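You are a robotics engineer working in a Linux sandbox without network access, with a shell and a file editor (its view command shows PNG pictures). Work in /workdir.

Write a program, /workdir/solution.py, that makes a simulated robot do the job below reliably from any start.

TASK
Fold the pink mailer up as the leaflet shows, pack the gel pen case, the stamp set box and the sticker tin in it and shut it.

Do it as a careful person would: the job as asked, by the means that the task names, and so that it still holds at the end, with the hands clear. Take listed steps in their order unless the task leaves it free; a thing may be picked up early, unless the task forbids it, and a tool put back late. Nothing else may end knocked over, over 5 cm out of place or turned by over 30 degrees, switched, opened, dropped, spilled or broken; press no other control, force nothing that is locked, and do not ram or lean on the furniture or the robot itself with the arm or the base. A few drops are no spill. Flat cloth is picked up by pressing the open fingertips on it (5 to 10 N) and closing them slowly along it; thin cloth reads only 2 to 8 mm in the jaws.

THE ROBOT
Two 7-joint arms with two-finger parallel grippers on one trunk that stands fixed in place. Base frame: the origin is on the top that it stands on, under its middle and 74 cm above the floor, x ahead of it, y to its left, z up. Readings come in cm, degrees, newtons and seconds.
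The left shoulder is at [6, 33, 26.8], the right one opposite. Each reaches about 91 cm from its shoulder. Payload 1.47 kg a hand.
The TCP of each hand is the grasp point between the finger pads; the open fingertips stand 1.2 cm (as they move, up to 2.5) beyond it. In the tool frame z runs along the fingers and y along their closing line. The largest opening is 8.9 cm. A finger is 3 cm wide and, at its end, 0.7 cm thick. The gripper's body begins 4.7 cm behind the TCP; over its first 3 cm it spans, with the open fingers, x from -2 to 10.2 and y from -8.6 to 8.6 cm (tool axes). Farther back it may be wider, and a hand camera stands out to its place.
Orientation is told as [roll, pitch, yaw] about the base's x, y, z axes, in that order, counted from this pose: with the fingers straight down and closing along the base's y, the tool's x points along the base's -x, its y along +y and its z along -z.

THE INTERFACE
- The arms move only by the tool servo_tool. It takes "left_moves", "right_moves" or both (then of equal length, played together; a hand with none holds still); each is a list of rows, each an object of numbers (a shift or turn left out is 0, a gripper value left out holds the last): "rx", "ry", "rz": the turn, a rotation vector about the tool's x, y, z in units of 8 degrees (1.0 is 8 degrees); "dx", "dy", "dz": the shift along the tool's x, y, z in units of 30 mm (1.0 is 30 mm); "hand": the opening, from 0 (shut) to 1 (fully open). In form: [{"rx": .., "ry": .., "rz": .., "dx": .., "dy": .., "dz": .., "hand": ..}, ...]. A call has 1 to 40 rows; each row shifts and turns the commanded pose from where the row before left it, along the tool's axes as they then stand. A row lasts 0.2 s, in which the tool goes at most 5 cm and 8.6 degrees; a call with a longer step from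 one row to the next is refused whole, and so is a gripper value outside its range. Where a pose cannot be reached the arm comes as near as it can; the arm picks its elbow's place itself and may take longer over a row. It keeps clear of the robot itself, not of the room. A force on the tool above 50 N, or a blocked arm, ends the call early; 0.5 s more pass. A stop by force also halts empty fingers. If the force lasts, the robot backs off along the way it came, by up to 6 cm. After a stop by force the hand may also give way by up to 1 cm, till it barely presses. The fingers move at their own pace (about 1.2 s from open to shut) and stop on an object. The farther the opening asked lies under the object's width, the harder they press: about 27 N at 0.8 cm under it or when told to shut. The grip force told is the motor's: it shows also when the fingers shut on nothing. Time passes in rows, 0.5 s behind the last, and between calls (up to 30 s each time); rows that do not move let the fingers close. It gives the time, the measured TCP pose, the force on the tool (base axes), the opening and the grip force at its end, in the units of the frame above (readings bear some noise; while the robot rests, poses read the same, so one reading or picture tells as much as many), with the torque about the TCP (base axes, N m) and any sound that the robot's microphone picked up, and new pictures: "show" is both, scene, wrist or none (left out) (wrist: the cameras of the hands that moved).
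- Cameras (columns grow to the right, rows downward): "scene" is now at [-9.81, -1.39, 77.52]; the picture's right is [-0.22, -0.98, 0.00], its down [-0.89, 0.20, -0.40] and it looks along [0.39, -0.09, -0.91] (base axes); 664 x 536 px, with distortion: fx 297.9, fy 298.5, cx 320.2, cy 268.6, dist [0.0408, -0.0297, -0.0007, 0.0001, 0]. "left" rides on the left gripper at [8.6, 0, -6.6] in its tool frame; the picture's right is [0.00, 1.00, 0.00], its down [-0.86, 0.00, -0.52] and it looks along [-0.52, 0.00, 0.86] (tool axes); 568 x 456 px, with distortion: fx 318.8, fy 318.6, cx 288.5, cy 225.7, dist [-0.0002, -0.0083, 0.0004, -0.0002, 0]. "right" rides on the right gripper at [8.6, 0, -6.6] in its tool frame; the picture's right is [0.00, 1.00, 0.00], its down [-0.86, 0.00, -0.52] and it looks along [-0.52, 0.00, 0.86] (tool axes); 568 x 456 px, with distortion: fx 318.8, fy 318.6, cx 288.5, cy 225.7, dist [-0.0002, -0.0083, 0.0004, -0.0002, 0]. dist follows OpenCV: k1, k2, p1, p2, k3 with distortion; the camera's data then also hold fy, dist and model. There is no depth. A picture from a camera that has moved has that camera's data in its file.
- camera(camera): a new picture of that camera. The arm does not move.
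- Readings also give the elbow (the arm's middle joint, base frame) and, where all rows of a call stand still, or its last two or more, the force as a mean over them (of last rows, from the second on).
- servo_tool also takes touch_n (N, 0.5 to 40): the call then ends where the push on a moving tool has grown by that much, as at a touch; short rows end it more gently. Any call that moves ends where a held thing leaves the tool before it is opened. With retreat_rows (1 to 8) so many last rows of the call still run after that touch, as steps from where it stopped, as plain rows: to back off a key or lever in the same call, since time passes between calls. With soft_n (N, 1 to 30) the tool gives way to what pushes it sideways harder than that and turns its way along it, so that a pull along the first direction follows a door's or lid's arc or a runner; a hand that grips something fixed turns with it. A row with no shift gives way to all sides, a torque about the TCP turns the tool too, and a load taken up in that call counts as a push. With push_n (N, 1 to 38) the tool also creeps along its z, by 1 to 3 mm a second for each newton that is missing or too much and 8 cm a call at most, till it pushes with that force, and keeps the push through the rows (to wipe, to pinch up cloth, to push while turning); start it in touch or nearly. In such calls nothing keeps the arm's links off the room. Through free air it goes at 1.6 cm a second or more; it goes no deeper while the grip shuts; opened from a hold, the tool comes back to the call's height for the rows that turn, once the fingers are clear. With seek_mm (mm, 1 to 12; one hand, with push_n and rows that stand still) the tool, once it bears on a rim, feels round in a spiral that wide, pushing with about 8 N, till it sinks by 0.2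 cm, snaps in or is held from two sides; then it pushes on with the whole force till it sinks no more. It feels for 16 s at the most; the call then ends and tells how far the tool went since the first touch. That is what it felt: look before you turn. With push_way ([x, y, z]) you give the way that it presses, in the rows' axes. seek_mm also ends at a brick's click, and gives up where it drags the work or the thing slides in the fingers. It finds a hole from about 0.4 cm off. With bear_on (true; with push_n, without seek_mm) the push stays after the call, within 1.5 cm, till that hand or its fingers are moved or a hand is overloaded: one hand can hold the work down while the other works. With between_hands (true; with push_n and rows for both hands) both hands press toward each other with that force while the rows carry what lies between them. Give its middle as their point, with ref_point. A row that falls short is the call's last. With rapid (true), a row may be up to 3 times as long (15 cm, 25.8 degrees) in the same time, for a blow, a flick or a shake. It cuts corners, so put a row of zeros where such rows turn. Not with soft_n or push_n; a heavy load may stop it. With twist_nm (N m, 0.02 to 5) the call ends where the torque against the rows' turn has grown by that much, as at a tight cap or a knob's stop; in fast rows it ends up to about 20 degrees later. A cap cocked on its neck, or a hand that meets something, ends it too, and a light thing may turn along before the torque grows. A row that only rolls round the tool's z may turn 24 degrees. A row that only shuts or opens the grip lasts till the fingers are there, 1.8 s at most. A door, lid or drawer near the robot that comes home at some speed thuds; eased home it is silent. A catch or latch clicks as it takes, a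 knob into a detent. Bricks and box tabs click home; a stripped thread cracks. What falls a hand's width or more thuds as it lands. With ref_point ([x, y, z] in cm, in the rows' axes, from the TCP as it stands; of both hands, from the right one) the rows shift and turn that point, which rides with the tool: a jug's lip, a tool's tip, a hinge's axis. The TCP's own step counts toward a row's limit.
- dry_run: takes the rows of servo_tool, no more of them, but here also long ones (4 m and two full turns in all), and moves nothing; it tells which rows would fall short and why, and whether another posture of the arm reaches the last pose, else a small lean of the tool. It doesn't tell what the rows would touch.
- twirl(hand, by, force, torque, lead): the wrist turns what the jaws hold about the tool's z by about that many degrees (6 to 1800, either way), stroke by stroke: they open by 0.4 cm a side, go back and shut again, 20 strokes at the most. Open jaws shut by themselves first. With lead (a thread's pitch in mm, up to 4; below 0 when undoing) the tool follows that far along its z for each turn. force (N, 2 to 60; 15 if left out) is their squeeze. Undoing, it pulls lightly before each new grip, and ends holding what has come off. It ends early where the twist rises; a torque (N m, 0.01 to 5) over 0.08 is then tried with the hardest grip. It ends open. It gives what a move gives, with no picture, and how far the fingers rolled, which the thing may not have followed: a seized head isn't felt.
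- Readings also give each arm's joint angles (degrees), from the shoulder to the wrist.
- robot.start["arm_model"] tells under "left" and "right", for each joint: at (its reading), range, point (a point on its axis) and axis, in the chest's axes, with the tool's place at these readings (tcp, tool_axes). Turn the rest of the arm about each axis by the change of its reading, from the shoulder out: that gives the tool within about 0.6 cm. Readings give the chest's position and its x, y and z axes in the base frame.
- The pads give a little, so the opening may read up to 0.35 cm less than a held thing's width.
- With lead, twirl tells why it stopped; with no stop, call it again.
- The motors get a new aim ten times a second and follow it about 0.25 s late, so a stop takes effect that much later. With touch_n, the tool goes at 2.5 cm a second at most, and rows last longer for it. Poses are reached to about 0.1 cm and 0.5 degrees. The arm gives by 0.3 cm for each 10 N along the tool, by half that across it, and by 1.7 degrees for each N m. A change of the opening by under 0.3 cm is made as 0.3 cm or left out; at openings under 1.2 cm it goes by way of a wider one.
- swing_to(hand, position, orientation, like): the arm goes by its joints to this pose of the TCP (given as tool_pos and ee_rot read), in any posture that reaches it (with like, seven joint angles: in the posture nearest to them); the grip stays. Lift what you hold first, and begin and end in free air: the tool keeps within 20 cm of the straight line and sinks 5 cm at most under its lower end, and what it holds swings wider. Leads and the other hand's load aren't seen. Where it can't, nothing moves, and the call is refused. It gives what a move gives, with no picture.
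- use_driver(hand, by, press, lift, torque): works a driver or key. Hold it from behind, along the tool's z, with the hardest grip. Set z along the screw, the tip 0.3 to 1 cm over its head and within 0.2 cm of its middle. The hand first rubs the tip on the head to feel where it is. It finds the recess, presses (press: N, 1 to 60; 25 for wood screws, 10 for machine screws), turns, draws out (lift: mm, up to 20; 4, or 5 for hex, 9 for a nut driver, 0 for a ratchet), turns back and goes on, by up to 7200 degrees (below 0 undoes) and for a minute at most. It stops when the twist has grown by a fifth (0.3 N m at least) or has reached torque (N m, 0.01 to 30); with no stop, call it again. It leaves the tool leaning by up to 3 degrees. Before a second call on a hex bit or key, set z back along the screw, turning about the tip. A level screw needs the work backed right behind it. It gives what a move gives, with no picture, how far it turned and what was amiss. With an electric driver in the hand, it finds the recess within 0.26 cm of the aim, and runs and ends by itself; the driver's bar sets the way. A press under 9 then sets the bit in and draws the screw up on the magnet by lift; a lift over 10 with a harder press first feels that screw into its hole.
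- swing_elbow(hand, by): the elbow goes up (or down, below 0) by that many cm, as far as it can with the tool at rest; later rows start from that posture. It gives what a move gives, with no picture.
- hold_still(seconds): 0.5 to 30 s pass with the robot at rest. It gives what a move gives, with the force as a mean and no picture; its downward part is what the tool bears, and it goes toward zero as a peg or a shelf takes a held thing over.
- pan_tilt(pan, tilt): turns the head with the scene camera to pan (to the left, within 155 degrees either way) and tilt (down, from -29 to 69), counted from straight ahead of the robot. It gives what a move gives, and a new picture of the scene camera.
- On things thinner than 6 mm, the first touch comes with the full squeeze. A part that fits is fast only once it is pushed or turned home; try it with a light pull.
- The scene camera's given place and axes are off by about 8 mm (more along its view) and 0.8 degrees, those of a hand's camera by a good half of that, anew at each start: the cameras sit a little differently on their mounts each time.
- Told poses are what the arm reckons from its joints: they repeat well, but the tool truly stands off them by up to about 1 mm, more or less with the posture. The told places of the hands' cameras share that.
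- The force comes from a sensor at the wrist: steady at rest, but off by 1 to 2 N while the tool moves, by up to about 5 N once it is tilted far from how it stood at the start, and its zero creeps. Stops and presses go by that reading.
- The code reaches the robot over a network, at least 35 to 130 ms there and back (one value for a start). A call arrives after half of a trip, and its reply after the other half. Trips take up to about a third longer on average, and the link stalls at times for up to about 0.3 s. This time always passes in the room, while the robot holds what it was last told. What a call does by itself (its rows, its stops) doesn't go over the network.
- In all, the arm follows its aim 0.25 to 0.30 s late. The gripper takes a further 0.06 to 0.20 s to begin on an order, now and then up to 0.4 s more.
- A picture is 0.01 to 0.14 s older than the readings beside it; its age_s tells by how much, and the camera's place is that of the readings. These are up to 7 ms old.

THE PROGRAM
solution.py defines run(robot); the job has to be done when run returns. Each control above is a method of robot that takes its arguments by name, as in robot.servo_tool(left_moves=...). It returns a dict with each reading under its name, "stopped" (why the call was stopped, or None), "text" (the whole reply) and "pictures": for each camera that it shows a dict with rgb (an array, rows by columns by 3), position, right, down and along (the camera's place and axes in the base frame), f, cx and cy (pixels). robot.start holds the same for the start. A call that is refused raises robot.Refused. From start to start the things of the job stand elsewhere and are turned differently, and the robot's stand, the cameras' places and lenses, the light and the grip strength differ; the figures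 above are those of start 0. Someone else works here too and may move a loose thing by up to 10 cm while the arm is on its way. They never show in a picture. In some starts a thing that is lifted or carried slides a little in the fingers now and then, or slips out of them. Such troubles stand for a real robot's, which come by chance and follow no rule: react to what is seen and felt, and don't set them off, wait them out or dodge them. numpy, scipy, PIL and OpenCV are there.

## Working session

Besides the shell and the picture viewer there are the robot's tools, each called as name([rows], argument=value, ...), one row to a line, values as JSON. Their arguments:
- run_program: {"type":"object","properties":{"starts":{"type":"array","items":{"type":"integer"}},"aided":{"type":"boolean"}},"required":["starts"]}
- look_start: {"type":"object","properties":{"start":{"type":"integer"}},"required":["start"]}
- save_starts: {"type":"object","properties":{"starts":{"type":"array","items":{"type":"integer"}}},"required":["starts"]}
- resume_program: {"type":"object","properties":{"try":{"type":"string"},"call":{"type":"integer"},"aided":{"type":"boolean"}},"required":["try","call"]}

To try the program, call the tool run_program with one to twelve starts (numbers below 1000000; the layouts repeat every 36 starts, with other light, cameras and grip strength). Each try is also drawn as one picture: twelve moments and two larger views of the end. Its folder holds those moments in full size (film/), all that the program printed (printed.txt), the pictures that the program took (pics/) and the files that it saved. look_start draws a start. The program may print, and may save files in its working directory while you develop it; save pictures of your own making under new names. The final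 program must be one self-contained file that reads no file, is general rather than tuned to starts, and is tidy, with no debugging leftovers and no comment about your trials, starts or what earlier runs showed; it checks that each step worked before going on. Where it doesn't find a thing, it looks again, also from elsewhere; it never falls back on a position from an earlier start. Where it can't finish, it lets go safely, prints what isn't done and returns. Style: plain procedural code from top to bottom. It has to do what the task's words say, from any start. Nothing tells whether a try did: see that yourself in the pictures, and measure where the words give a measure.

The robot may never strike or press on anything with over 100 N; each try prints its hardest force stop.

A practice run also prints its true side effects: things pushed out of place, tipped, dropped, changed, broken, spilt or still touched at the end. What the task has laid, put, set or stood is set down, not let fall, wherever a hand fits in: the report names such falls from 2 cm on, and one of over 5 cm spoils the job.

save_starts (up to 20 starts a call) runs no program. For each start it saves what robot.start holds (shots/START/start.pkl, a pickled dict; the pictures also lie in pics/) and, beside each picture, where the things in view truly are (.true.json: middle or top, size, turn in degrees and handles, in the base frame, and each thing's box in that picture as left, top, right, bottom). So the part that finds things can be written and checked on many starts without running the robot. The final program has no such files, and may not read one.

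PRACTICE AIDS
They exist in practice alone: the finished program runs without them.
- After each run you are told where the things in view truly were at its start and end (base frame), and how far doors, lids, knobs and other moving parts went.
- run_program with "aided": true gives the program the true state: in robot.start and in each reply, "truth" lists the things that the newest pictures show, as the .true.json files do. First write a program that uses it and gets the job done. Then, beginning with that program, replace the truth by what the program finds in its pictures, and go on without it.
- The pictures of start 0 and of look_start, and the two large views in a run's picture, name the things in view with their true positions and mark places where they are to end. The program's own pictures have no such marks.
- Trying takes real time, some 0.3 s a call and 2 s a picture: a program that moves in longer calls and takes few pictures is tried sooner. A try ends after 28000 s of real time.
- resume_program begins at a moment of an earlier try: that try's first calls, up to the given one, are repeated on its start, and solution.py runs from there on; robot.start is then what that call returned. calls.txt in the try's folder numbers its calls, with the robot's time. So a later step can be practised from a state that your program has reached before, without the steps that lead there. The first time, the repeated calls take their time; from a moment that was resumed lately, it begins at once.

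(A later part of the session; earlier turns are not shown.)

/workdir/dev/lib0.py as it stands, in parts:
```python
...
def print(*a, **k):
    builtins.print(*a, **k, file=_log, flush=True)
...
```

run_program(starts=[1,3,6,7,11,13,14,17,19,21,29,30], aided=true)

```text
start 1: the program ran to its end; ended at 57 s after 38 calls; force stops 0; side effects: none; picture: runs/046_start1/film.png
truly, at the start (base frame, cm): pink mailer middle [34.3, -18.9, 0.2], turned 84.0 degrees; gel pen case middle [21.3, 22.8, 1.4], turned 74.0 degrees; pink mailer inside top [33.9, -18.9, 0.3], turned 84.0 degrees; stamp set box middle [29.5, 20.4, 1.5], turned 74.0 degrees; sticker tin middle [37.6, 18.1, 1.4], turned 74.0 degrees; pink mailer front wall middle [43.3, -19.9, 0.2], turned to 0.0 degrees (shut 90.0, open 0.0); order board middle [29.5, 20.4, 0.3], turned 74.0 degrees; pink mailer right front ear middle [44.5, -8.2, 0.2], turned to -0.0 degrees (shut 90.0, open 0.0); pink mailer left front ear middle [41.9, -31.6, 0.2], turned to -0.0 degrees (shut 90.0, open 0.0); pink mailer right inner wall middle [36.6, 1.2, 0.2], turned to 0.0 degrees (shut 90.0, open 0.0); pink mailer right outer wall middle [35.8, -6.0, 0.2], turned to -0.0 degrees (shut 90.0, open 0.0); pink mailer left outer wall middle [32.8, -31.8, 0.2], turned to -0.0 degrees (shut 90.0, open 0.0); pink mailer right wall top middle [36.2, -2.4, 0.2], turned to 0.0 degrees (shut 90.0, open 0.0); pink mailer back wall middle [25.2, -17.9, 0.2], turned to -0.0 degrees (shut 90.0, open 0.0); pink mailer left wall top middle [32.4, -35.4, 0.2], turned to 0.0 degrees (shut 90.0, open 0.0); pink mailer right back ear middle [26.7, -6.2, 0.2], turned to 0.0 degrees (shut 90.0, open 0.0)
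truly, at the end (base frame, cm): pink mailer middle [40.3, -19.6, 0.2], turned 84.0 degrees; gel pen case middle [21.3, 22.8, 1.4], turned 74.0 degrees; pink mailer inside top [39.9, -19.6, 0.3], turned 84.0 degrees; stamp set box middle [29.5, 20.4, 1.5], turned 74.0 degrees; sticker tin middle [37.6, 18.1, 1.4], turned 74.0 degrees
truly, parts that move: pink mailer front wall turns from 90 (shut) to 0 (open) degrees: 0 at the start, 0 to 0.2 on the way, 0.2 at the end; pink mailer right front ear turns from 90 (shut) to 0 (open) degrees: -0 at the start, -0 to -0 on the way, 0 at the end; pink mailer left front ear turns from 90 (shut) to 0 (open) degrees: -0 at the start, -0 to 0.2 on the way, 0.2 at the end; pink mailer right inner wall turns from 90 (shut) to 0 (open) degrees: 0 at the start, 0 to 0 on the way, 0 at the end; pink mailer right outer wall turns from 90 (shut) to 0 (open) degrees: -0 at the start, -0 to -0 on the way, 0 at the end; pink mailer left outer wall turns from 90 (shut) to 0 (open) degrees: -0 at the start, -0 to -0 on the way, 0 at the end; pink mailer right wall top turns from 90 (shut) to 0 (open) degrees: 0 at the start, 0 to 0 on the way, -0 at the end; pink mailer back wall turns from 90 (shut) to 0 (open) degrees: -0 at the start, -0 to -0 on the way, 0 at the end

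start 3: the program ran to its end; ended at 61 s after 41 calls; force stops 0; side effects: none; picture: runs/046_start3/film.png
truly, at the start (base frame, cm): pink mailer middle [67.9, -43.8, 0.2], turned 106.0 degrees; gel pen case middle [46.7, -25.8, 1.4], turned 169.0 degrees; pink mailer inside top [67.5, -44.0, 0.3], turned 106.0 degrees; stamp set box middle [48.3, -17.5, 1.5], turned 169.0 degrees; sticker tin middle [50.0, -9.1, 1.4], turned 169.0 degrees; pink mailer lid middle [50.6, -48.8, 0.2], turned to -0.0 degrees (shut 90.0, open 0.0); pink mailer tuck flap middle [42.3, -51.2, 0.2], turned to -0.0 degrees (shut 90.0, open 0.0); pink mailer right lid wing middle [47.5, -38.3, 0.2], turned to 0.0 degrees (shut 90.0, open 0.0); pink mailer back wall middle [59.2, -46.4, 0.2], turned to -0.0 degrees (shut 90.0, open 0.0); pink mailer left lid wing middle [53.6, -59.3, 0.2], turned to 0.0 degrees (shut 90.0, open 0.0); pink mailer right back ear middle [56.0, -35.0, 0.2], turned to 0.0 degrees (shut 90.0, open 0.0); mailer leaflet middle [30.8, -66.5, 13.3], turned 136.0 degrees; order board middle [48.3, -17.5, 0.3], turned 169.0 degrees; pink mailer left back ear middle [62.6, -57.7, 0.2], turned to 0.0 degrees (shut 90.0, open 0.0); pink mailer right outer wall middle [64.3, -31.4, 0.2], turned to -0.0 degrees (shut 90.0, open 0.0); pink mailer right inner wall middle [62.3, -24.4, 0.2], turned to 0.0 degrees (shut 90.0, open 0.0)
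truly, at the end (base frame, cm): pink mailer middle [64.3, -44.8, 0.2], turned 99.0 degrees; gel pen case middle [46.7, -25.8, 1.4], turned 169.0 degrees; pink mailer inside top [63.9, -44.9, 0.3], turned 99.0 degrees; stamp set box middle [48.3, -17.5, 1.5], turned 169.0 degrees; sticker tin middle [50.0, -9.1, 1.4], turned 169.0 degrees
truly, parts that move: pink mailer lid turns from 90 (shut) to 0 (open) degrees: -0 at the start, -0 to -0 on the way, -0 at the end; pink mailer tuck flap turns from 90 (shut) to 0 (open) degrees: -0 at the start, -0 to -0 on the way, 0 at the end; pink mailer right lid wing turns from 90 (shut) to 0 (open) degrees: 0 at the start, 0 to 0 on the way, 0 at the end; pink mailer back wall turns from 90 (shut) to 0 (open) degrees: -0 at the start, -0 to -0 on the way, 0 at the end; pink mailer left lid wing turns from 90 (shut) to 0 (open) degrees: 0 at the start, 0 to 0 on the way, 0 at the end; pink mailer right back ear turns from 90 (shut) to 0 (open) degrees: 0 at the start, 0 to 0.5 on the way, 0.4 at the end; pink mailer left back ear turns from 90 (shut) to 0 (open) degrees: 0 at the start, 0 to 0 on the way, 0 at the end; pink mailer right outer wall turns from 90 (shut) to 0 (open) degrees: -0 at the start, -0 to 0.8 on the way, 0.6 at the end

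start 6: the program ran to its end; ended at 60 s after 40 calls; force stops 0; side effects: none; picture: runs/046_start6/film.png
truly, at the start (base frame, cm): pink mailer middle [20.2, 9.0, 0.2], turned 130.0 degrees; gel pen case middle [14.5, 64.4, 1.4], turned 11.0 degrees; pink mailer inside top [19.9, 8.7, 0.3], turned 130.0 degrees; stamp set box middle [16.1, 56.1, 1.5], turned 11.0 degrees; sticker tin middle [17.8, 47.7, 1.4], turned 11.0 degrees; order board middle [16.1, 56.1, 0.3], turned 11.0 degrees; pink mailer left front ear middle [34.7, 5.8, 0.2], turned to -0.0 degrees (shut 90.0, open 0.0); caddy middle [16.5, 93.0, 1.8], turned 90.0 degrees; pink mailer left inner wall middle [33.3, -6.5, 0.2], turned to 0.0 degrees (shut 90.0, open 0.0); pink mailer left wall top middle [31.0, -3.7, 0.2], turned to 0.0 degrees (shut 90.0, open 0.0); pink mailer left outer wall middle [28.6, -0.9, 0.2], turned to -0.0 degrees (shut 90.0, open 0.0); pink mailer front wall middle [27.2, 14.9, 0.2], turned to 0.0 degrees (shut 90.0, open 0.0); burnisher middle [31.5, 89.0, 1.2], turned 94.0 degrees; pink mailer left back ear middle [21.0, -5.8, 0.2], turned to 0.0 degrees (shut 90.0, open 0.0)
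truly, at the end (base frame, cm): pink mailer middle [29.1, 2.0, 0.2], turned 116.0 degrees; gel pen case middle [14.5, 64.4, 1.4], turned 11.0 degrees; pink mailer inside top [28.8, 1.8, 0.3], turned 116.0 degrees; stamp set box middle [16.1, 56.1, 1.5], turned 11.0 degrees; sticker tin middle [17.8, 47.7, 1.4], turned 11.0 degrees
truly, parts that move: pink mailer left front ear turns from 90 (shut) to 0 (open) degrees: -0 at the start, -0 to -0 on the way, 0 at the end; pink mailer left inner wall turns from 90 (shut) to 0 (open) degrees: 0 at the start, 0 to 0 on the way, 0 at the end; pink mailer left wall top turns from 90 (shut) to 0 (open) degrees: 0 at the start, 0 to 0.1 on the way, 0.1 at the end; pink mailer left outer wall turns from 90 (shut) to 0 (open) degrees: -0 at the start, -0 to -0 on the way, 0 at the end; pink mailer front wall turns from 90 (shut) to 0 (open) degrees: 0 at the start, 0 to 0.1 on the way, 0.1 at the end; pink mailer left back ear turns from 90 (shut) to 0 (open) degrees: 0 at the start, 0 to 0 on the way, 0 at the end; pink mailer back wall turns from 90 (shut) to 0 (open) degrees: -0 at the start, -0 to -0 on the way, 0 at the end; pink mailer right outer wall turns from 90 (shut) to 0 (open) degrees: -0 at the start, -0 to -0 on the way, -0 at the end

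start 7: the program ran to its end; ended at 62 s after 38 calls; force stops 0; side effects: none; picture: runs/046_start7/film.png
truly, at the start (base frame, cm): pink mailer middle [37.1, -55.3, 0.2], turned 104.0 degrees; gel pen case middle [19.3, -21.3, 1.4], turned 163.0 degrees; pink mailer inside top [36.7, -55.4, 0.3], turned 104.0 degrees; stamp set box middle [21.7, -13.1, 1.5], turned 163.0 degrees; sticker tin middle [24.1, -5.0, 1.4], turned 163.0 degrees; pink mailer right outer wall middle [34.0, -42.7, 0.2], turned to -0.0 degrees (shut 90.0, open 0.0); pink mailer right wall top middle [33.1, -39.1, 0.2], turned to 0.0 degrees (shut 90.0, open 0.0); pink mailer right back ear middle [25.6, -46.0, 0.2], turned to 0.0 degrees (shut 90.0, open 0.0); pink mailer right front ear middle [43.0, -41.7, 0.2], turned to -0.0 degrees (shut 90.0, open 0.0); pink mailer right inner wall middle [32.2, -35.6, 0.2], turned to 0.0 degrees (shut 90.0, open 0.0); order board middle [21.7, -13.1, 0.3], turned 163.0 degrees; burnisher middle [41.5, 19.0, 1.2], turned 94.0 degrees; pink mailer back wall middle [28.2, -57.5, 0.2], turned to -0.0 degrees (shut 90.0, open 0.0); pink mailer front wall middle [45.9, -53.1, 0.2], turned to 0.0 degrees (shut 90.0, open 0.0); pink mailer right lid wing middle [16.9, -49.0, 0.2], turned to 0.0 degrees (shut 90.0, open 0.0); pink mailer lid middle [19.6, -59.6, 0.2], turned to -0.0 degrees (shut 90.0, open 0.0)
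truly, at the end (base frame, cm): pink mailer middle [41.1, -51.7, 0.2], turned 101.0 degrees; gel pen case middle [19.3, -21.3, 1.4], turned 163.0 degrees; pink mailer inside top [40.7, -51.8, 0.3], turned 101.0 degrees; stamp set box middle [21.7, -13.1, 1.5], turned 163.0 degrees; sticker tin middle [24.1, -5.0, 1.4], turned 163.0 degrees
truly, parts that move: pink mailer right outer wall turns from 90 (shut) to 0 (open) degrees: -0 at the start, -0 to -0 on the way, -0 at the end; pink mailer right wall top turns from 90 (shut) to 0 (open) degrees: 0 at the start, 0 to 0 on the way, 0 at the end; pink mailer right back ear turns from 90 (shut) to 0 (open) degrees: 0 at the start, 0 to 0 on the way, 0 at the end; pink mailer right front ear turns from 90 (shut) to 0 (open) degrees: -0 at the start, -0 to -0 on the way, 0 at the end; pink mailer right inner wall turns from 90 (shut) to 0 (open) degrees: 0 at the start, 0 to 0 on the way, 0 at the end; pink mailer back wall turns from 90 (shut) to 0 (open) degrees: -0 at the start, -0 to -0 on the way, -0 at the end; pink mailer front wall turns from 90 (shut) to 0 (open) degrees: 0 at the start, 0 to 0.1 on the way, 0.1 at the end; pink mailer right lid wing turns from 90 (shut) to 0 (open) degrees: 0 at the start, 0 to 0.1 on the way, 0.1 at the end

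start 11: the program ran to its end; ended at 58 s after 42 calls; force stops 0; side effects: none; picture: runs/046_start11/film.png
truly, at the start (base frame, cm): pink mailer middle [17.5, -16.4, 0.2], turned 45.0 degrees; gel pen case middle [42.1, 3.7, 1.4], turned 155.0 degrees; pink mailer inside top [17.2, -16.1, 0.3], turned 45.0 degrees; stamp set box middle [45.7, 11.4, 1.5], turned 155.0 degrees; sticker tin middle [49.2, 19.1, 1.4], turned 155.0 degrees; order board middle [45.7, 11.4, 0.3], turned 155.0 degrees; pink mailer right front ear middle [32.2, -14.4, 0.2], turned to -0.0 degrees (shut 90.0, open 0.0); pink mailer front wall middle [23.9, -22.9, 0.2], turned to 0.0 degrees (shut 90.0, open 0.0); pink mailer right inner wall middle [31.9, -2.1, 0.2], turned to 0.0 degrees (shut 90.0, open 0.0); pink mailer right outer wall middle [26.7, -7.3, 0.2], turned to -0.0 degrees (shut 90.0, open 0.0); pink mailer right wall top middle [29.3, -4.7, 0.2], turned to 0.0 degrees (shut 90.0, open 0.0); pink mailer right back ear middle [19.5, -1.7, 0.2], turned to 0.0 degrees (shut 90.0, open 0.0); pink mailer left front ear middle [15.5, -31.1, 0.2], turned to -0.0 degrees (shut 90.0, open 0.0); pink mailer right lid wing middle [12.5, 4.1, 0.2], turned to 0.0 degrees (shut 90.0, open 0.0); pink mailer left outer wall middle [8.3, -25.6, 0.2], turned to -0.0 degrees (shut 90.0, open 0.0); pink mailer back wall middle [11.1, -10.0, 0.2], turned to -0.0 degrees (shut 90.0, open 0.0)
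truly, at the end (base frame, cm): pink mailer middle [17.5, -16.4, 0.2], turned 45.0 degrees; gel pen case middle [42.1, 3.7, 1.4], turned 155.0 degrees; pink mailer inside top [17.2, -16.1, 0.3], turned 45.0 degrees; stamp set box middle [45.7, 11.4, 1.5], turned 155.0 degrees; sticker tin middle [49.2, 19.1, 1.4], turned 155.0 degrees
truly, parts that move: pink mailer right front ear turns from 90 (shut) to 0 (open) degrees: -0 at the start, -0 to -0 on the way, -0 at the end; pink mailer front wall turns from 90 (shut) to 0 (open) degrees: 0 at the start, 0 to 0 on the way, 0 at the end; pink mailer right inner wall turns from 90 (shut) to 0 (open) degrees: 0 at the start, 0 to 0 on the way, 0 at the end; pink mailer right outer wall turns from 90 (shut) to 0 (open) degrees: -0 at the start, -0 to -0 on the way, -0 at the end; pink mailer right wall top turns from 90 (shut) to 0 (open) degrees: 0 at the start, 0 to 0 on the way, 0 at the end; pink mailer right back ear turns from 90 (shut) to 0 (open) degrees: 0 at the start, 0 to 0 on the way, 0 at the end; pink mailer left front ear turns from 90 (shut) to 0 (open) degrees: -0 at the start, -0 to -0 on the way, -0 at the end; pink mailer right lid wing turns from 90 (shut) to 0 (open) degrees: 0 at the start, 0 to 0 on the way, 0 at the end

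start 13: the program ran to its end; ended at 61 s after 42 calls; force stops 0; side effects: none; picture: runs/046_start13/film.png
truly, at the start (base frame, cm): pink mailer middle [19.8, -22.3, 0.2], turned 88.0 degrees; gel pen case middle [10.7, 14.0, 1.4], turned 97.0 degrees; pink mailer inside top [19.4, -22.3, 0.3], turned 88.0 degrees; stamp set box middle [19.1, 15.1, 1.5], turned 97.0 degrees; sticker tin middle [27.5, 16.2, 1.4], turned 97.0 degrees; pink mailer front wall middle [28.9, -22.7, 0.2], turned to 0.0 degrees (shut 90.0, open 0.0); pink mailer left front ear middle [28.3, -34.5, 0.2], turned to -0.0 degrees (shut 90.0, open 0.0); pink mailer right front ear middle [29.3, -10.9, 0.2], turned to -0.0 degrees (shut 90.0, open 0.0); pink mailer right inner wall middle [20.6, -2.1, 0.2], turned to 0.0 degrees (shut 90.0, open 0.0); pink mailer left outer wall middle [19.3, -35.3, 0.2], turned to -0.0 degrees (shut 90.0, open 0.0); pink mailer right wall top middle [20.5, -5.7, 0.2], turned to 0.0 degrees (shut 90.0, open 0.0); order board middle [19.1, 15.1, 0.3], turned 97.0 degrees; pink mailer left wall top middle [19.1, -38.9, 0.2], turned to 0.0 degrees (shut 90.0, open 0.0); pink mailer right outer wall middle [20.3, -9.4, 0.2], turned to -0.0 degrees (shut 90.0, open 0.0); pink mailer left inner wall middle [19.0, -42.6, 0.2], turned to 0.0 degrees (shut 90.0, open 0.0); pink mailer back wall middle [10.7, -21.9, 0.2], turned to -0.0 degrees (shut 90.0, open 0.0)
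truly, at the end (base frame, cm): pink mailer middle [19.8, -22.3, 0.2], turned 88.0 degrees; gel pen case middle [10.7, 14.0, 1.4], turned 97.0 degrees; pink mailer inside top [19.4, -22.3, 0.3], turned 88.0 degrees; stamp set box middle [19.1, 15.1, 1.5], turned 97.0 degrees; sticker tin middle [27.5, 16.2, 1.4], turned 97.0 degrees
truly, parts that move: pink mailer front wall turns from 90 (shut) to 0 (open) degrees: 0 at the start, 0 to 0 on the way, 0 at the end; pink mailer left front ear turns from 90 (shut) to 0 (open) degrees: -0 at the start, -0 to -0 on the way, -0 at the end; pink mailer right front ear turns from 90 (shut) to 0 (open) degrees: -0 at the start, -0 to -0 on the way, -0 at the end; pink mailer right inner wall turns from 90 (shut) to 0 (open) degrees: 0 at the start, 0 to 0 on the way, 0 at the end; pink mailer left outer wall turns from 90 (shut) to 0 (open) degrees: -0 at the start, -0 to -0 on the way, -0 at the end; pink mailer right wall top turns from 90 (shut) to 0 (open) degrees: 0 at the start, 0 to 0 on the way, 0 at the end; pink mailer left wall top turns from 90 (shut) to 0 (open) degrees: 0 at the start, 0 to 0 on the way, 0 at the end; pink mailer right outer wall turns from 90 (shut) to 0 (open) degrees: -0 at the start, -0 to -0 on the way, -0 at the end

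start 14: the program ran to its end; ended at 69 s after 41 calls; force stops 0; side effects: none; picture: runs/046_start14/film.png
truly, at the start (base frame, cm): pink mailer middle [37.6, 19.6, 0.2], turned 111.0 degrees; gel pen case middle [15.6, 68.0, 1.4], turned 9.0 degrees; pink mailer inside top [37.2, 19.4, 0.3], turned 111.0 degrees; stamp set box middle [16.9, 59.6, 1.5], turned 9.0 degrees; sticker tin middle [18.1, 51.2, 1.4], turned 9.0 degrees; pink mailer left outer wall middle [42.3, 7.5, 0.2], turned to 0.0 degrees (shut 90.0, open 0.0); pink mailer left wall top middle [43.7, 4.1, 0.2], turned to 0.0 degrees (shut 90.0, open 0.0); pink mailer left back ear middle [33.6, 5.3, 0.2], turned to 0.0 degrees (shut 90.0, open 0.0); pink mailer left inner wall middle [45.0, 0.7, 0.2], turned to 0.0 degrees (shut 90.0, open 0.0); pink mailer left front ear middle [50.2, 11.9, 0.2], turned to -0.0 degrees (shut 90.0, open 0.0); pink mailer left lid wing middle [24.8, 2.8, 0.2], turned to 0.0 degrees (shut 90.0, open 0.0); pink mailer back wall middle [29.1, 16.2, 0.2], turned to 0.0 degrees (shut 90.0, open 0.0); pink mailer front wall middle [46.0, 22.9, 0.2], turned to -0.0 degrees (shut 90.0, open 0.0); pink mailer lid middle [20.8, 13.0, 0.2], turned to 0.0 degrees (shut 90.0, open 0.0); order board middle [16.9, 59.6, 0.3], turned 9.0 degrees; pink mailer tuck flap middle [12.8, 9.8, 0.2], turned to -0.0 degrees (shut 90.0, open 0.0)
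truly, at the end (base frame, cm): pink mailer middle [41.2, 8.4, 0.2], turned 103.0 degrees; gel pen case middle [15.6, 68.0, 1.4], turned 9.0 degrees; pink mailer inside top [40.8, 8.3, 0.3], turned 103.0 degrees; stamp set box middle [16.9, 59.6, 1.5], turned 9.0 degrees; sticker tin middle [18.1, 51.2, 1.4], turned 9.0 degrees
truly, parts that move: pink mailer left outer wall turns from 90 (shut) to 0 (open) degrees: 0 at the start, 0 to 0 on the way, 0 at the end; pink mailer left wall top turns from 90 (shut) to 0 (open) degrees: 0 at the start, 0 to 0.4 on the way, 0.4 at the end; pink mailer left back ear turns from 90 (shut) to 0 (open) degrees: 0 at the start, 0 to 0.2 on the way, 0.2 at the end; pink mailer left inner wall turns from 90 (shut) to 0 (open) degrees: 0 at the start, 0 to 0 on the way, 0 at the end; pink mailer left front ear turns from 90 (shut) to 0 (open) degrees: -0 at the start, -0 to -0 on the way, 0 at the end; pink mailer left lid wing turns from 90 (shut) to 0 (open) degrees: 0 at the start, 0 to 0.1 on the way, 0.1 at the end; pink mailer back wall turns from 90 (shut) to 0 (open) degrees: 0 at the start, 0 to 0 on the way, 0 at the end; pink mailer front wall turns from 90 (shut) to 0 (open) degrees: -0 at the start, -0 to 0.1 on the way, 0.1 at the end

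start 17: the program ran to its end; ended at 56 s after 38 calls; force stops 0; side effects: none; picture: runs/046_start17/film.png
truly, at the start (base frame, cm): pink mailer middle [33.8, -47.5, 0.2], turned 55.0 degrees; gel pen case middle [29.9, -7.3, 1.4], turned -154.0 degrees; pink mailer inside top [33.5, -47.3, 0.3], turned 55.0 degrees; stamp set box middle [26.3, 0.3, 1.5], turned -154.0 degrees; sticker tin middle [22.6, 8.0, 1.4], turned -154.0 degrees; order board middle [26.3, 0.3, 0.3], turned -154.0 degrees; pink mailer front wall middle [41.3, -52.6, 0.2], turned to 0.0 degrees (shut 90.0, open 0.0); pink mailer right outer wall middle [41.2, -36.8, 0.2], turned to -0.0 degrees (shut 90.0, open 0.0); pink mailer right front ear middle [47.9, -42.9, 0.2], turned to -0.0 degrees (shut 90.0, open 0.0); pink mailer back wall middle [26.3, -42.3, 0.2], turned to -0.0 degrees (shut 90.0, open 0.0); pink mailer right wall top middle [43.2, -33.8, 0.2], turned to 0.0 degrees (shut 90.0, open 0.0); pink mailer right back ear middle [33.1, -32.7, 0.2], turned to 0.0 degrees (shut 90.0, open 0.0); pink mailer left outer wall middle [26.4, -58.1, 0.2], turned to -0.0 degrees (shut 90.0, open 0.0); pink mailer left front ear middle [34.5, -62.3, 0.2], turned to -0.0 degrees (shut 90.0, open 0.0); pink mailer right inner wall middle [45.3, -30.8, 0.2], turned to 0.0 degrees (shut 90.0, open 0.0); pink mailer left wall top middle [24.3, -61.2, 0.2], turned to 0.0 degrees (shut 90.0, open 0.0)
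truly, at the end (base frame, cm): pink mailer middle [39.3, -43.5, 0.2], turned 64.0 degrees; gel pen case middle [29.9, -7.3, 1.4], turned -154.0 degrees; pink mailer inside top [39.0, -43.3, 0.3], turned 64.0 degrees; stamp set box middle [26.3, 0.3, 1.5], turned -154.0 degrees; sticker tin middle [22.6, 8.0, 1.4], turned -154.0 degrees
truly, parts that move: pink mailer front wall turns from 90 (shut) to 0 (open) degrees: 0 at the start, 0 to 0.1 on the way, 0.1 at the end; pink mailer right outer wall turns from 90 (shut) to 0 (open) degrees: -0 at the start, -0 to -0 on the way, 0 at the end; pink mailer right front ear turns from 90 (shut) to 0 (open) degrees: -0 at the start, -0 to -0 on the way, 0 at the end; pink mailer back wall turns from 90 (shut) to 0 (open) degrees: -0 at the start, -0 to -0 on the way, 0 at the end; pink mailer right wall top turns from 90 (shut) to 0 (open) degrees: 0 at the start, 0 to 0 on the way, 0 at the end; pink mailer right back ear turns from 90 (shut) to 0 (open) degrees: 0 at the start, 0 to 0.3 on the way, 0.3 at the end; pink mailer left outer wall turns from 90 (shut) to 0 (open) degrees: -0 at the start, -0 to -0 on the way, 0 at the end; pink mailer left front ear turns from 90 (shut) to 0 (open) degrees: -0 at the start, -0 to -0 on the way, 0 at the end

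start 19: the program ran to its end; ended at 57 s after 38 calls; force stops 0; side effects: none; picture: runs/046_start19/film.png
truly, at the start (base frame, cm): pink mailer middle [43.7, -56.6, 0.2], turned 87.0 degrees; gel pen case middle [34.6, -27.1, 1.4], turned -117.0 degrees; pink mailer inside top [43.3, -56.6, 0.3], turned 87.0 degrees; stamp set box middle [27.0, -23.3, 1.5], turned -117.0 degrees; sticker tin middle [19.5, -19.4, 1.4], turned -117.0 degrees; burnisher middle [51.5, 9.0, 1.2], turned 94.0 degrees; caddy middle [36.5, 13.0, 1.8], turned 90.0 degrees; pink mailer back wall middle [34.6, -56.2, 0.2], turned to -0.0 degrees (shut 90.0, open 0.0); pink mailer right back ear middle [35.3, -44.4, 0.2], turned to 0.0 degrees (shut 90.0, open 0.0); pink mailer right outer wall middle [44.3, -43.7, 0.2], turned to -0.0 degrees (shut 90.0, open 0.0); pink mailer lid middle [25.6, -55.8, 0.2], turned to -0.0 degrees (shut 90.0, open 0.0); pink mailer front wall middle [52.7, -57.0, 0.2], turned to 0.0 degrees (shut 90.0, open 0.0); pink mailer right wall top middle [44.4, -40.0, 0.2], turned to 0.0 degrees (shut 90.0, open 0.0); pink mailer right lid wing middle [26.1, -44.8, 0.2], turned to 0.0 degrees (shut 90.0, open 0.0); pink mailer left back ear middle [34.2, -68.0, 0.2], turned to 0.0 degrees (shut 90.0, open 0.0); pink mailer right front ear middle [53.2, -45.2, 0.2], turned to -0.0 degrees (shut 90.0, open 0.0)
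truly, at the end (base frame, cm): pink mailer middle [48.7, -55.5, 0.2], turned 89.0 degrees; gel pen case middle [34.6, -27.1, 1.4], turned -117.0 degrees; pink mailer inside top [48.3, -55.5, 0.3], turned 89.0 degrees; stamp set box middle [27.0, -23.3, 1.5], turned -117.0 degrees; sticker tin middle [19.5, -19.4, 1.4], turned -117.0 degrees
truly, parts that move: pink mailer back wall turns from 90 (shut) to 0 (open) degrees: -0 at the start, -0 to -0 on the way, 0 at the end; pink mailer right back ear turns from 90 (shut) to 0 (open) degrees: 0 at the start, 0 to 0 on the way, 0 at the end; pink mailer right outer wall turns from 90 (shut) to 0 (open) degrees: -0 at the start, -0 to 0.3 on the way, 0 at the end; pink mailer lid turns from 90 (shut) to 0 (open) degrees: -0 at the start, -0 to -0 on the way, -0 at the end; pink mailer front wall turns from 90 (shut) to 0 (open) degrees: 0 at the start, 0 to 0.1 on the way, 0.1 at the end; pink mailer right wall top turns from 90 (shut) to 0 (open) degrees: 0 at the start, 0 to 0 on the way, 0 at the end; pink mailer right lid wing turns from 90 (shut) to 0 (open) degrees: 0 at the start, 0 to 0 on the way, 0 at the end; pink mailer left back ear turns from 90 (shut) to 0 (open) degrees: 0 at the start, 0 to 0 on the way, 0 at the end

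start 21: the program ran to its end; ended at 58 s after 39 calls; force stops 0; side effects: none; picture: runs/046_start21/film.png
truly, at the start (base frame, cm): pink mailer middle [25.7, -21.1, 0.2], turned 62.0 degrees; gel pen case middle [5.8, 17.4, 1.4], turned 91.0 degrees; pink mailer inside top [25.3, -20.9, 0.3], turned 62.0 degrees; stamp set box middle [14.3, 17.6, 1.5], turned 91.0 degrees; sticker tin middle [22.8, 17.8, 1.4], turned 91.0 degrees; pink mailer right inner wall middle [35.1, -3.2, 0.2], turned to 0.0 degrees (shut 90.0, open 0.0); pink mailer front wall middle [33.7, -25.3, 0.2], turned to 0.0 degrees (shut 90.0, open 0.0); pink mailer right front ear middle [39.1, -14.8, 0.2], turned to -0.0 degrees (shut 90.0, open 0.0); pink mailer right wall top middle [33.4, -6.4, 0.2], turned to 0.0 degrees (shut 90.0, open 0.0); pink mailer left front ear middle [28.1, -35.7, 0.2], turned to -0.0 degrees (shut 90.0, open 0.0); pink mailer right outer wall middle [31.7, -9.6, 0.2], turned to -0.0 degrees (shut 90.0, open 0.0); pink mailer left outer wall middle [19.6, -32.5, 0.2], turned to -0.0 degrees (shut 90.0, open 0.0); order board middle [14.3, 17.6, 0.3], turned 91.0 degrees; pink mailer right back ear middle [23.2, -6.5, 0.2], turned to 0.0 degrees (shut 90.0, open 0.0); pink mailer back wall middle [17.6, -16.8, 0.2], turned to -0.0 degrees (shut 90.0, open 0.0); pink mailer left wall top middle [17.9, -35.8, 0.2], turned to 0.0 degrees (shut 90.0, open 0.0)
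truly, at the end (base frame, cm): pink mailer middle [30.1, -22.1, 0.2], turned 64.0 degrees; gel pen case middle [5.8, 17.4, 1.4], turned 91.0 degrees; pink mailer inside top [29.8, -21.9, 0.3], turned 64.0 degrees; stamp set box middle [14.3, 17.6, 1.5], turned 91.0 degrees; sticker tin middle [22.8, 17.8, 1.4], turned 91.0 degrees
truly, parts that move: pink mailer right inner wall turns from 90 (shut) to 0 (open) degrees: 0 at the start, 0 to 0 on the way, 0 at the end; pink mailer front wall turns from 90 (shut) to 0 (open) degrees: 0 at the start, 0 to 0.1 on the way, 0.1 at the end; pink mailer right front ear turns from 90 (shut) to 0 (open) degrees: -0 at the start, -0 to -0 on the way, 0 at the end; pink mailer right wall top turns from 90 (shut) to 0 (open) degrees: 0 at the start, 0 to 0 on the way, 0 at the end; pink mailer left front ear turns from 90 (shut) to 0 (open) degrees: -0 at the start, -0 to -0 on the way, 0 at the end; pink mailer right outer wall turns from 90 (shut) to 0 (open) degrees: -0 at the start, -0 to 0.1 on the way, 0 at the end; pink mailer left outer wall turns from 90 (shut) to 0 (open) degrees: -0 at the start, -0 to -0 on the way, 0 at the end; pink mailer right back ear turns from 90 (shut) to 0 (open) degrees: 0 at the start, 0 to 0 on the way, 0 at the end

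start 29: the program ran to its end; ended at 63 s after 38 calls; force stops 0; side effects: none; picture: runs/046_start29/film.png
truly, at the start (base frame, cm): pink mailer middle [27.9, -53.2, 0.2], turned 76.0 degrees; gel pen case middle [40.6, -8.1, 1.4], turned -77.0 degrees; stamp set box middle [32.3, -10.0, 1.5], turned -77.0 degrees; sticker tin middle [24.0, -11.9, 1.4], turned -77.0 degrees; pink mailer right front ear middle [39.4, -43.8, 0.2], turned to -0.0 degrees (shut 90.0, open 0.0); pink mailer front wall middle [36.7, -55.3, 0.2], turned to 0.0 degrees (shut 90.0, open 0.0); order board middle [32.3, -10.0, 0.3], turned -77.0 degrees; pink mailer right outer wall middle [31.0, -40.6, 0.2], turned to -0.0 degrees (shut 90.0, open 0.0); pink mailer right wall top middle [31.8, -37.0, 0.2], turned to 0.0 degrees (shut 90.0, open 0.0); pink mailer right inner wall middle [32.7, -33.5, 0.2], turned to 0.0 degrees (shut 90.0, open 0.0); pink mailer left front ear middle [33.8, -66.7, 0.2], turned to -0.0 degrees (shut 90.0, open 0.0); pink mailer left outer wall middle [24.9, -65.7, 0.2], turned to -0.0 degrees (shut 90.0, open 0.0); pink mailer left wall top middle [24.0, -69.3, 0.2], turned to 0.0 degrees (shut 90.0, open 0.0); burnisher middle [41.5, 19.0, 1.2], turned 94.0 degrees; pink mailer left inner wall middle [23.1, -72.8, 0.2], turned to 0.0 degrees (shut 90.0, open 0.0); pink mailer right lid wing middle [12.9, -38.3, 0.2], turned to 0.0 degrees (shut 90.0, open 0.0)
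truly, at the end (base frame, cm): pink mailer middle [38.8, -50.1, 0.2], turned 84.0 degrees; gel pen case middle [40.6, -8.1, 1.4], turned -77.0 degrees; pink mailer inside top [38.4, -50.0, 0.3], turned 84.0 degrees; stamp set box middle [32.3, -10.0, 1.5], turned -77.0 degrees; sticker tin middle [24.0, -11.9, 1.4], turned -77.0 degrees
truly, parts that move: pink mailer right front ear turns from 90 (shut) to 0 (open) degrees: -0 at the start, -0 to -0 on the way, 0 at the end; pink mailer front wall turns from 90 (shut) to 0 (open) degrees: 0 at the start, 0 to 0.1 on the way, 0.1 at the end; pink mailer right outer wall turns from 90 (shut) to 0 (open) degrees: -0 at the start, -0 to -0 on the way, 0 at the end; pink mailer right wall top turns from 90 (shut) to 0 (open) degrees: 0 at the start, 0 to 0 on the way, 0 at the end; pink mailer right inner wall turns from 90 (shut) to 0 (open) degrees: 0 at the start, 0 to 0 on the way, 0 at the end; pink mailer left front ear turns from 90 (shut) to 0 (open) degrees: -0 at the start, -0 to -0 on the way, 0 at the end; pink mailer left outer wall turns from 90 (shut) to 0 (open) degrees: -0 at the start, -0 to -0 on the way, 0 at the end; pink mailer left wall top turns from 90 (shut) to 0 (open) degrees: 0 at the start, 0 to 0 on the way, 0 at the end

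start 30: the program ran to its end; ended at 61 s after 38 calls; force stops 0; side effects: none; picture: runs/046_start30/film.png
truly, at the start (base frame, cm): pink mailer middle [35.4, -51.0, 0.2], turned 59.0 degrees; gel pen case middle [17.9, -21.5, 1.4], turned -175.0 degrees; pink mailer inside top [35.1, -50.8, 0.3], turned 59.0 degrees; stamp set box middle [17.2, -13.0, 1.5], turned -175.0 degrees; sticker tin middle [16.5, -4.6, 1.4], turned -175.0 degrees; pink mailer front wall middle [43.2, -55.6, 0.2], turned to 0.0 degrees (shut 90.0, open 0.0); pink mailer right front ear middle [49.2, -45.4, 0.2], turned to -0.0 degrees (shut 90.0, open 0.0); pink mailer right outer wall middle [42.1, -39.8, 0.2], turned to -0.0 degrees (shut 90.0, open 0.0); pink mailer right wall top middle [43.9, -36.7, 0.2], turned to -0.0 degrees (shut 90.0, open 0.0); pink mailer back wall middle [27.6, -46.3, 0.2], turned to -0.0 degrees (shut 90.0, open 0.0); pink mailer left front ear middle [37.1, -65.7, 0.2], turned to -0.0 degrees (shut 90.0, open 0.0); pink mailer right back ear middle [33.8, -36.2, 0.2], turned to 0.0 degrees (shut 90.0, open 0.0); pink mailer right inner wall middle [45.8, -33.6, 0.2], turned to 0.0 degrees (shut 90.0, open 0.0); pink mailer left outer wall middle [28.8, -62.1, 0.2], turned to -0.0 degrees (shut 90.0, open 0.0); pink mailer left wall top middle [26.9, -65.3, 0.2], turned to 0.0 degrees (shut 90.0, open 0.0); burnisher middle [41.5, 19.0, 1.2], turned 94.0 degrees
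truly, at the end (base frame, cm): pink mailer middle [40.1, -50.2, 0.2], turned 69.0 degrees; gel pen case middle [17.9, -21.5, 1.4], turned -175.0 degrees; pink mailer inside top [39.7, -50.0, 0.3], turned 69.0 degrees; stamp set box middle [17.2, -13.0, 1.5], turned -175.0 degrees; sticker tin middle [16.5, -4.6, 1.4], turned -175.0 degrees
truly, parts that move: pink mailer front wall turns from 90 (shut) to 0 (open) degrees: 0 at the start, 0 to 0.1 on the way, 0.1 at the end; pink mailer right front ear turns from 90 (shut) to 0 (open) degrees: -0 at the start, -0 to 0.1 on the way, 0.1 at the end; pink mailer right outer wall turns from 90 (shut) to 0 (open) degrees: -0 at the start, -0 to -0 on the way, 0 at the end; pink mailer right wall top turns from 90 (shut) to 0 (open) degrees: -0 at the start, -0 to -0 on the way, 0 at the end; pink mailer back wall turns from 90 (shut) to 0 (open) degrees: -0 at the start, -0 to -0 on the way, -0 at the end; pink mailer left front ear turns from 90 (shut) to 0 (open) degrees: -0 at the start, -0 to -0 on the way, 0 at the end; pink mailer right back ear turns from 90 (shut) to 0 (open) degrees: 0 at the start, 0 to 0.2 on the way, 0.2 at the end; pink mailer right inner wall turns from 90 (shut) to 0 (open) degrees: 0 at the start, 0 to 0 on the way, 0 at the end
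```

```bash
cd /workdir; for n in 1 11 13 14 21; do echo == $n; cat runs/046_start$n/log.txt | cut -c1-170 | grep -v "^start\|^True$\|^left\|^right"; done; grep -h "short\|refus\|no post" runs/046*/log.txt | cut -c1-150 | head -20
```

```text
== 1
drag right 0.2066009341605356
pressed t13 L(-2.0 55.0 45.02 w8.9 F 0 0 0) R(0.0 0.1 0.29 w7.2 F -5 -1 14)  box(0.0 0.0 0.2 y0 t0)
dragged t17 L(-8.8 55.4 45.02 w8.9 F 0 -0 0) R(-0.1 0.0 0.03 w7.2 F -3 1 7)  box(-1.7 0.3 0.2 y-1 t0)
stopped: stopped in row 3 (right hand): the held thing left the tool; the commanded pose is now the measured one
True [ 43.8  11.4  -3.  102.1  10.2  61.2 120.6] [-27.3 -21.   17.2 134.4  17.4  67.7  78.1]
gel pen case right 0.0 True [71.3 25.7  4.  97.8 -2.  56.5  2.2] 42.1
stamp set box right 0.0 True [64.1 26.5  2.6 96.6 -1.3 56.9 -6.8] 49.1
sticker tin right 0.0 True [ 55.4  30.    3.6  91.2  -2.3  58.7 -14.2] 55.2
== 11
drag left 0.21500046041660872
short: left 19.7 [ 71.8   7.5   5.4 109.1  -0.9  63.4  32.6] time: 11.3

short: left 2.7 [ 71.8   7.5   5.4 109.2  -0.9  63.2  32.6] time: 17.4
False
pressed t18 L(0.0 -0.0 20.69 w8.6 F -0 0 -0) R(28.4 0.7 44.95 w8.9 F 0 0 -0)  box(0.0 0.0 0.2 y0 t0)
dragged t23 L(0.0 0.0 20.67 w8.6 F -0 -0 -0) R(23.3 -9.1 44.95 w8.9 F 1 0 -0)  box(-5.0 -7.3 0.2 y-5 t0)
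swing refused right it found no way there; nothing moved
short: right 10.5 [  6.6 -93.8  -0.9 159.1   3.3 107.3 120.3] time: 36.4
l
False [ 51.8   0.8   2.9 114.7  12.6  62.1  84.2] [  6.6 -93.8  -0.9 159.1   3.3 107.3 120.3]
gel pen case left 0.0 True [ 33.1   5.8   6.1 125.9  -1.   48.5  14.7] 46.4
stamp set box left 0.0 True [ 22.8   3.3   5.9 128.8  -0.4  47.8   4. ] 51.1
sticker tin left 0.0 True [ 14.    3.7   4.  128.5  -0.7  47.8  -6.6] 55.8
== 13
 -6.400e+00] 7.0
drag left 0.28959892690594713
short: left 19.9 [ 75.   19.7   1.2  92.3  -0.5  68.1 -15.8] time: 12.0
l
short: left 2.6 [ 75.   19.5   1.2  92.7  -0.5  67.9 -15.8] time: 18.1
False
pressed t19 L(-0.0 0.0 21.00 w8.9 F -0 -0 0) R(18.6 -13.0 44.99 w8.9 F -0 0 0)  box(0.0 0.0 0.2 y0 t0)
dragged t25 L(0.0 0.0 21.00 w8.9 F -0 0 0) R(10.7 -12.0 44.99 w8.9 F -0 0 0)  box(-11.0 -5.4 0.2 y18 t0)
True [ 35.6 -12.1  26.8 128.   12.5  54.8 143.8] [-63.1 -69.   23.2 156.1  27.6  98.9  38.5]
swing refused right it found no way there; nothing moved
gel pen case right 0.0 False [ -6.5 -37.6  -0.3 115.3   1.8  87.3  -6.7] 46.5
stamp set box right 0.1 True [ 69.9  11.4   5.1 118.5  -1.4  50.1 -21.2] 50.8
sticker tin right 0.1 True [ 63.9  18.1   2.8 109.   -1.2  53.  -29.6] 58.1
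== 14
drag right 0.3553310925128339
pressed t16 L(6.2 15.2 44.98 w8.9 F 0 0 0) R(0.1 0.1 0.32 w7.1 F -4 -2 11)  box(0.0 -0.0 0.2 y0 t0)
stopped: stopped in row 7 (right hand): the held thing left the tool; the commanded pose is now the measured one
dragged t31 L(-4.0 41.1 45.01 w8.9 F 0 0 0) R(0.2 0.5 0.25 w7.2 F -2 4 14)  box(-0.8 13.5 0.2 y13 t0)
stopped: stopped in row 3 (right hand): the held thing left the tool; the commanded pose is now the measured one
True [-15.5 -24.7  22.5 137.2  20.8  64.2  99.4] [ 28.6   4.7   1.3 109.8  10.5  63.  102.4]
gel pen case left 0.5 True [-72.9 -13.   -1.9 146.7  -0.4  46.3 -65.5] 55.5
stamp set box left 0.4 True [-64.7 -29.9  -3.1 160.3  -2.2  49.4 -56.8] 61.0
sticker tin left 2.3 True [-55.2 -49.9  -1.4 171.2  -1.2  58.6 -46.4] 66.4
== 21
drag left 0.40845528493165983
pressed t16 L(0.0 -0.1 0.27 w7.1 F -4 2 10) R(17.8 -7.4 45.00 w8.9 F -0 0 0)  box(0.0 0.0 0.2 y0 t0)
dragged t20 L(-0.1 -0.3 0.09 w7.2 F -3 -1 8) R(11.8 -11.0 45.00 w8.9 F 0 0 0)  box(-1.3 -1.8 0.2 y-1 t0)
stopped: stopped in row 3 (left hand): the held thing left the tool; the commanded pose is now the measured one
True [ 49.8  12.7  -1.2  99.7  10.4  64.  108.4] [-62.5 -65.6  27.2 154.7  33.5  92.7  64.7]
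swing refused right it found no way there; nothing moved
gel pen case right 0.0 False [ -6.4 -37.6  -0.2 115.4   1.7  87.2  -6.5] 42.0
stamp set box right 0.0 True [ 75.2  14.    5.8 115.   -2.   51.1  -8.6] 46.7
sticker tin right 0.0 True [ 70.7  17.7   1.1 109.4  -0.4  52.9 -18.8] 55.1
short: left 19.7 [ 71.8   7.5   5.4 109.1  -0.9  63.4  32.6] time: 11.3
short: left 2.7 [ 71.8   7.5   5.4 109.2  -0.9  63.2  32.6] time: 17.4
swing refused right it found no way there; nothing moved
short: right 10.5 [  6.6 -93.8  -0.9 159.1   3.3 107.3 120.3] time: 36.4
short: left 19.9 [ 75.   19.7   1.2  92.3  -0.5  68.1 -15.8] time: 12.0
short: left 2.6 [ 75.   19.5   1.2  92.7  -0.5  67.9 -15.8] time: 18.1
swing refused right it found no way there; nothing moved
swing refused right it found no way there; nothing moved
```

```bash
cd /workdir; grep -A1 -h "short: left 19" runs/046_start1[13]/log.txt | cut -c1-300; cat runs/046_start11/calls.txt | head -14 | cut -c1-200; cd dev; cat > sh.py <<'E'
import pickle, cv2, numpy as np, glob
def load(run):
    out=[]
    for d in sorted(glob.glob(f'/workdir/runs/{run}*')):
        try:
            with open(d+'/shots.pkl','rb') as f:
                while 1:
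                    s=pickle.load(f); s['rgb']=cv2.imdecode(np.frombuffer(s['png'],np.uint8),1); s['run']=d.split('/')[-1]; out.append(s)
        except (EOFError,FileNotFoundError): pass
    return out
def sheet(ims,cols,sc=1.0,path='/workdir/v/a.png'):
    ims=[cv2.resize(np.ascontiguousarray(i),None,fx=sc,fy=sc,interpolation=cv2.INTER_AREA) for i in ims]
    while len(ims)%cols: ims.append(ims[0]*0)
    cv2.imwrite(path,np.vstack([np.hstack(ims[k:k+cols]) for k in range(0,len(ims),cols)])[...,::-1])
E
python3 -c "
from sh import *
S=load('046_start1')
S=[s for s in S if s['run']=='046_start1']; print([(s['hand'],s['tag']) for s in S]); print({k:v for k,v in S[0].items() if k not in('rgb','png','truth','aim','folds')})
sheet([s['rgb'] for s in S],4,0.75)"
```

```text
short: left 19.7 [ 71.8   7.5   5.4 109.1  -0.9  63.4  32.6] time: 11.3
left_tool_pos: [17.48, -16.43, 22.09]
--
short: left 19.9 [ 75.   19.7   1.2  92.3  -0.5  68.1 -15.8] time: 12.0
left_tool_pos: [19.76, -22.36, 22.31]
1 3.6 s swing_to
2 7.2 s swing_to
3 7.3 s camera
4 7.4 s camera
5 9.8 s swing_to
6 9.9 s camera
7 11.3 s servo_tool
8 12.3 s servo_tool
9 13.3 s servo_tool
10 14.3 s servo_tool
11 15.3 s servo_tool
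12 16.4 s servo_tool
13 17.4 s servo_tool
14 18.4 s servo_tool
[('left', 'survey'), ('right', 'survey'), ('right', 'over'), ('right', 'low'), ('left', 'side'), ('right', 'side'), ('left', 'front'), ('right', 'front'), ('right', 'gel pen case'), ('right', 'stamp set box'), ('right', 'sticker tin')]
{'position': array([44.28, 36.09, 54.82]), 'right': array([-4.7e-03, -1.0e+00, -6.0e-04]), 'down': array([-0.9618,  0.0043,  0.2738]), 'along': array([-0.2738,  0.0018, -0.9618]), 'f': 318.8, 'cx': 288.5, 'cy': 225.7, 'fy': 318.6, 'dist': array([-0.0002, -0.0083,  0.0004, -0.0002,  0.    ]), 'model': 'radial', 'age_s': 0.03, 'hand': 'left', 'tag': 'survey', 'box': None, 'run': '046_start1'}
```

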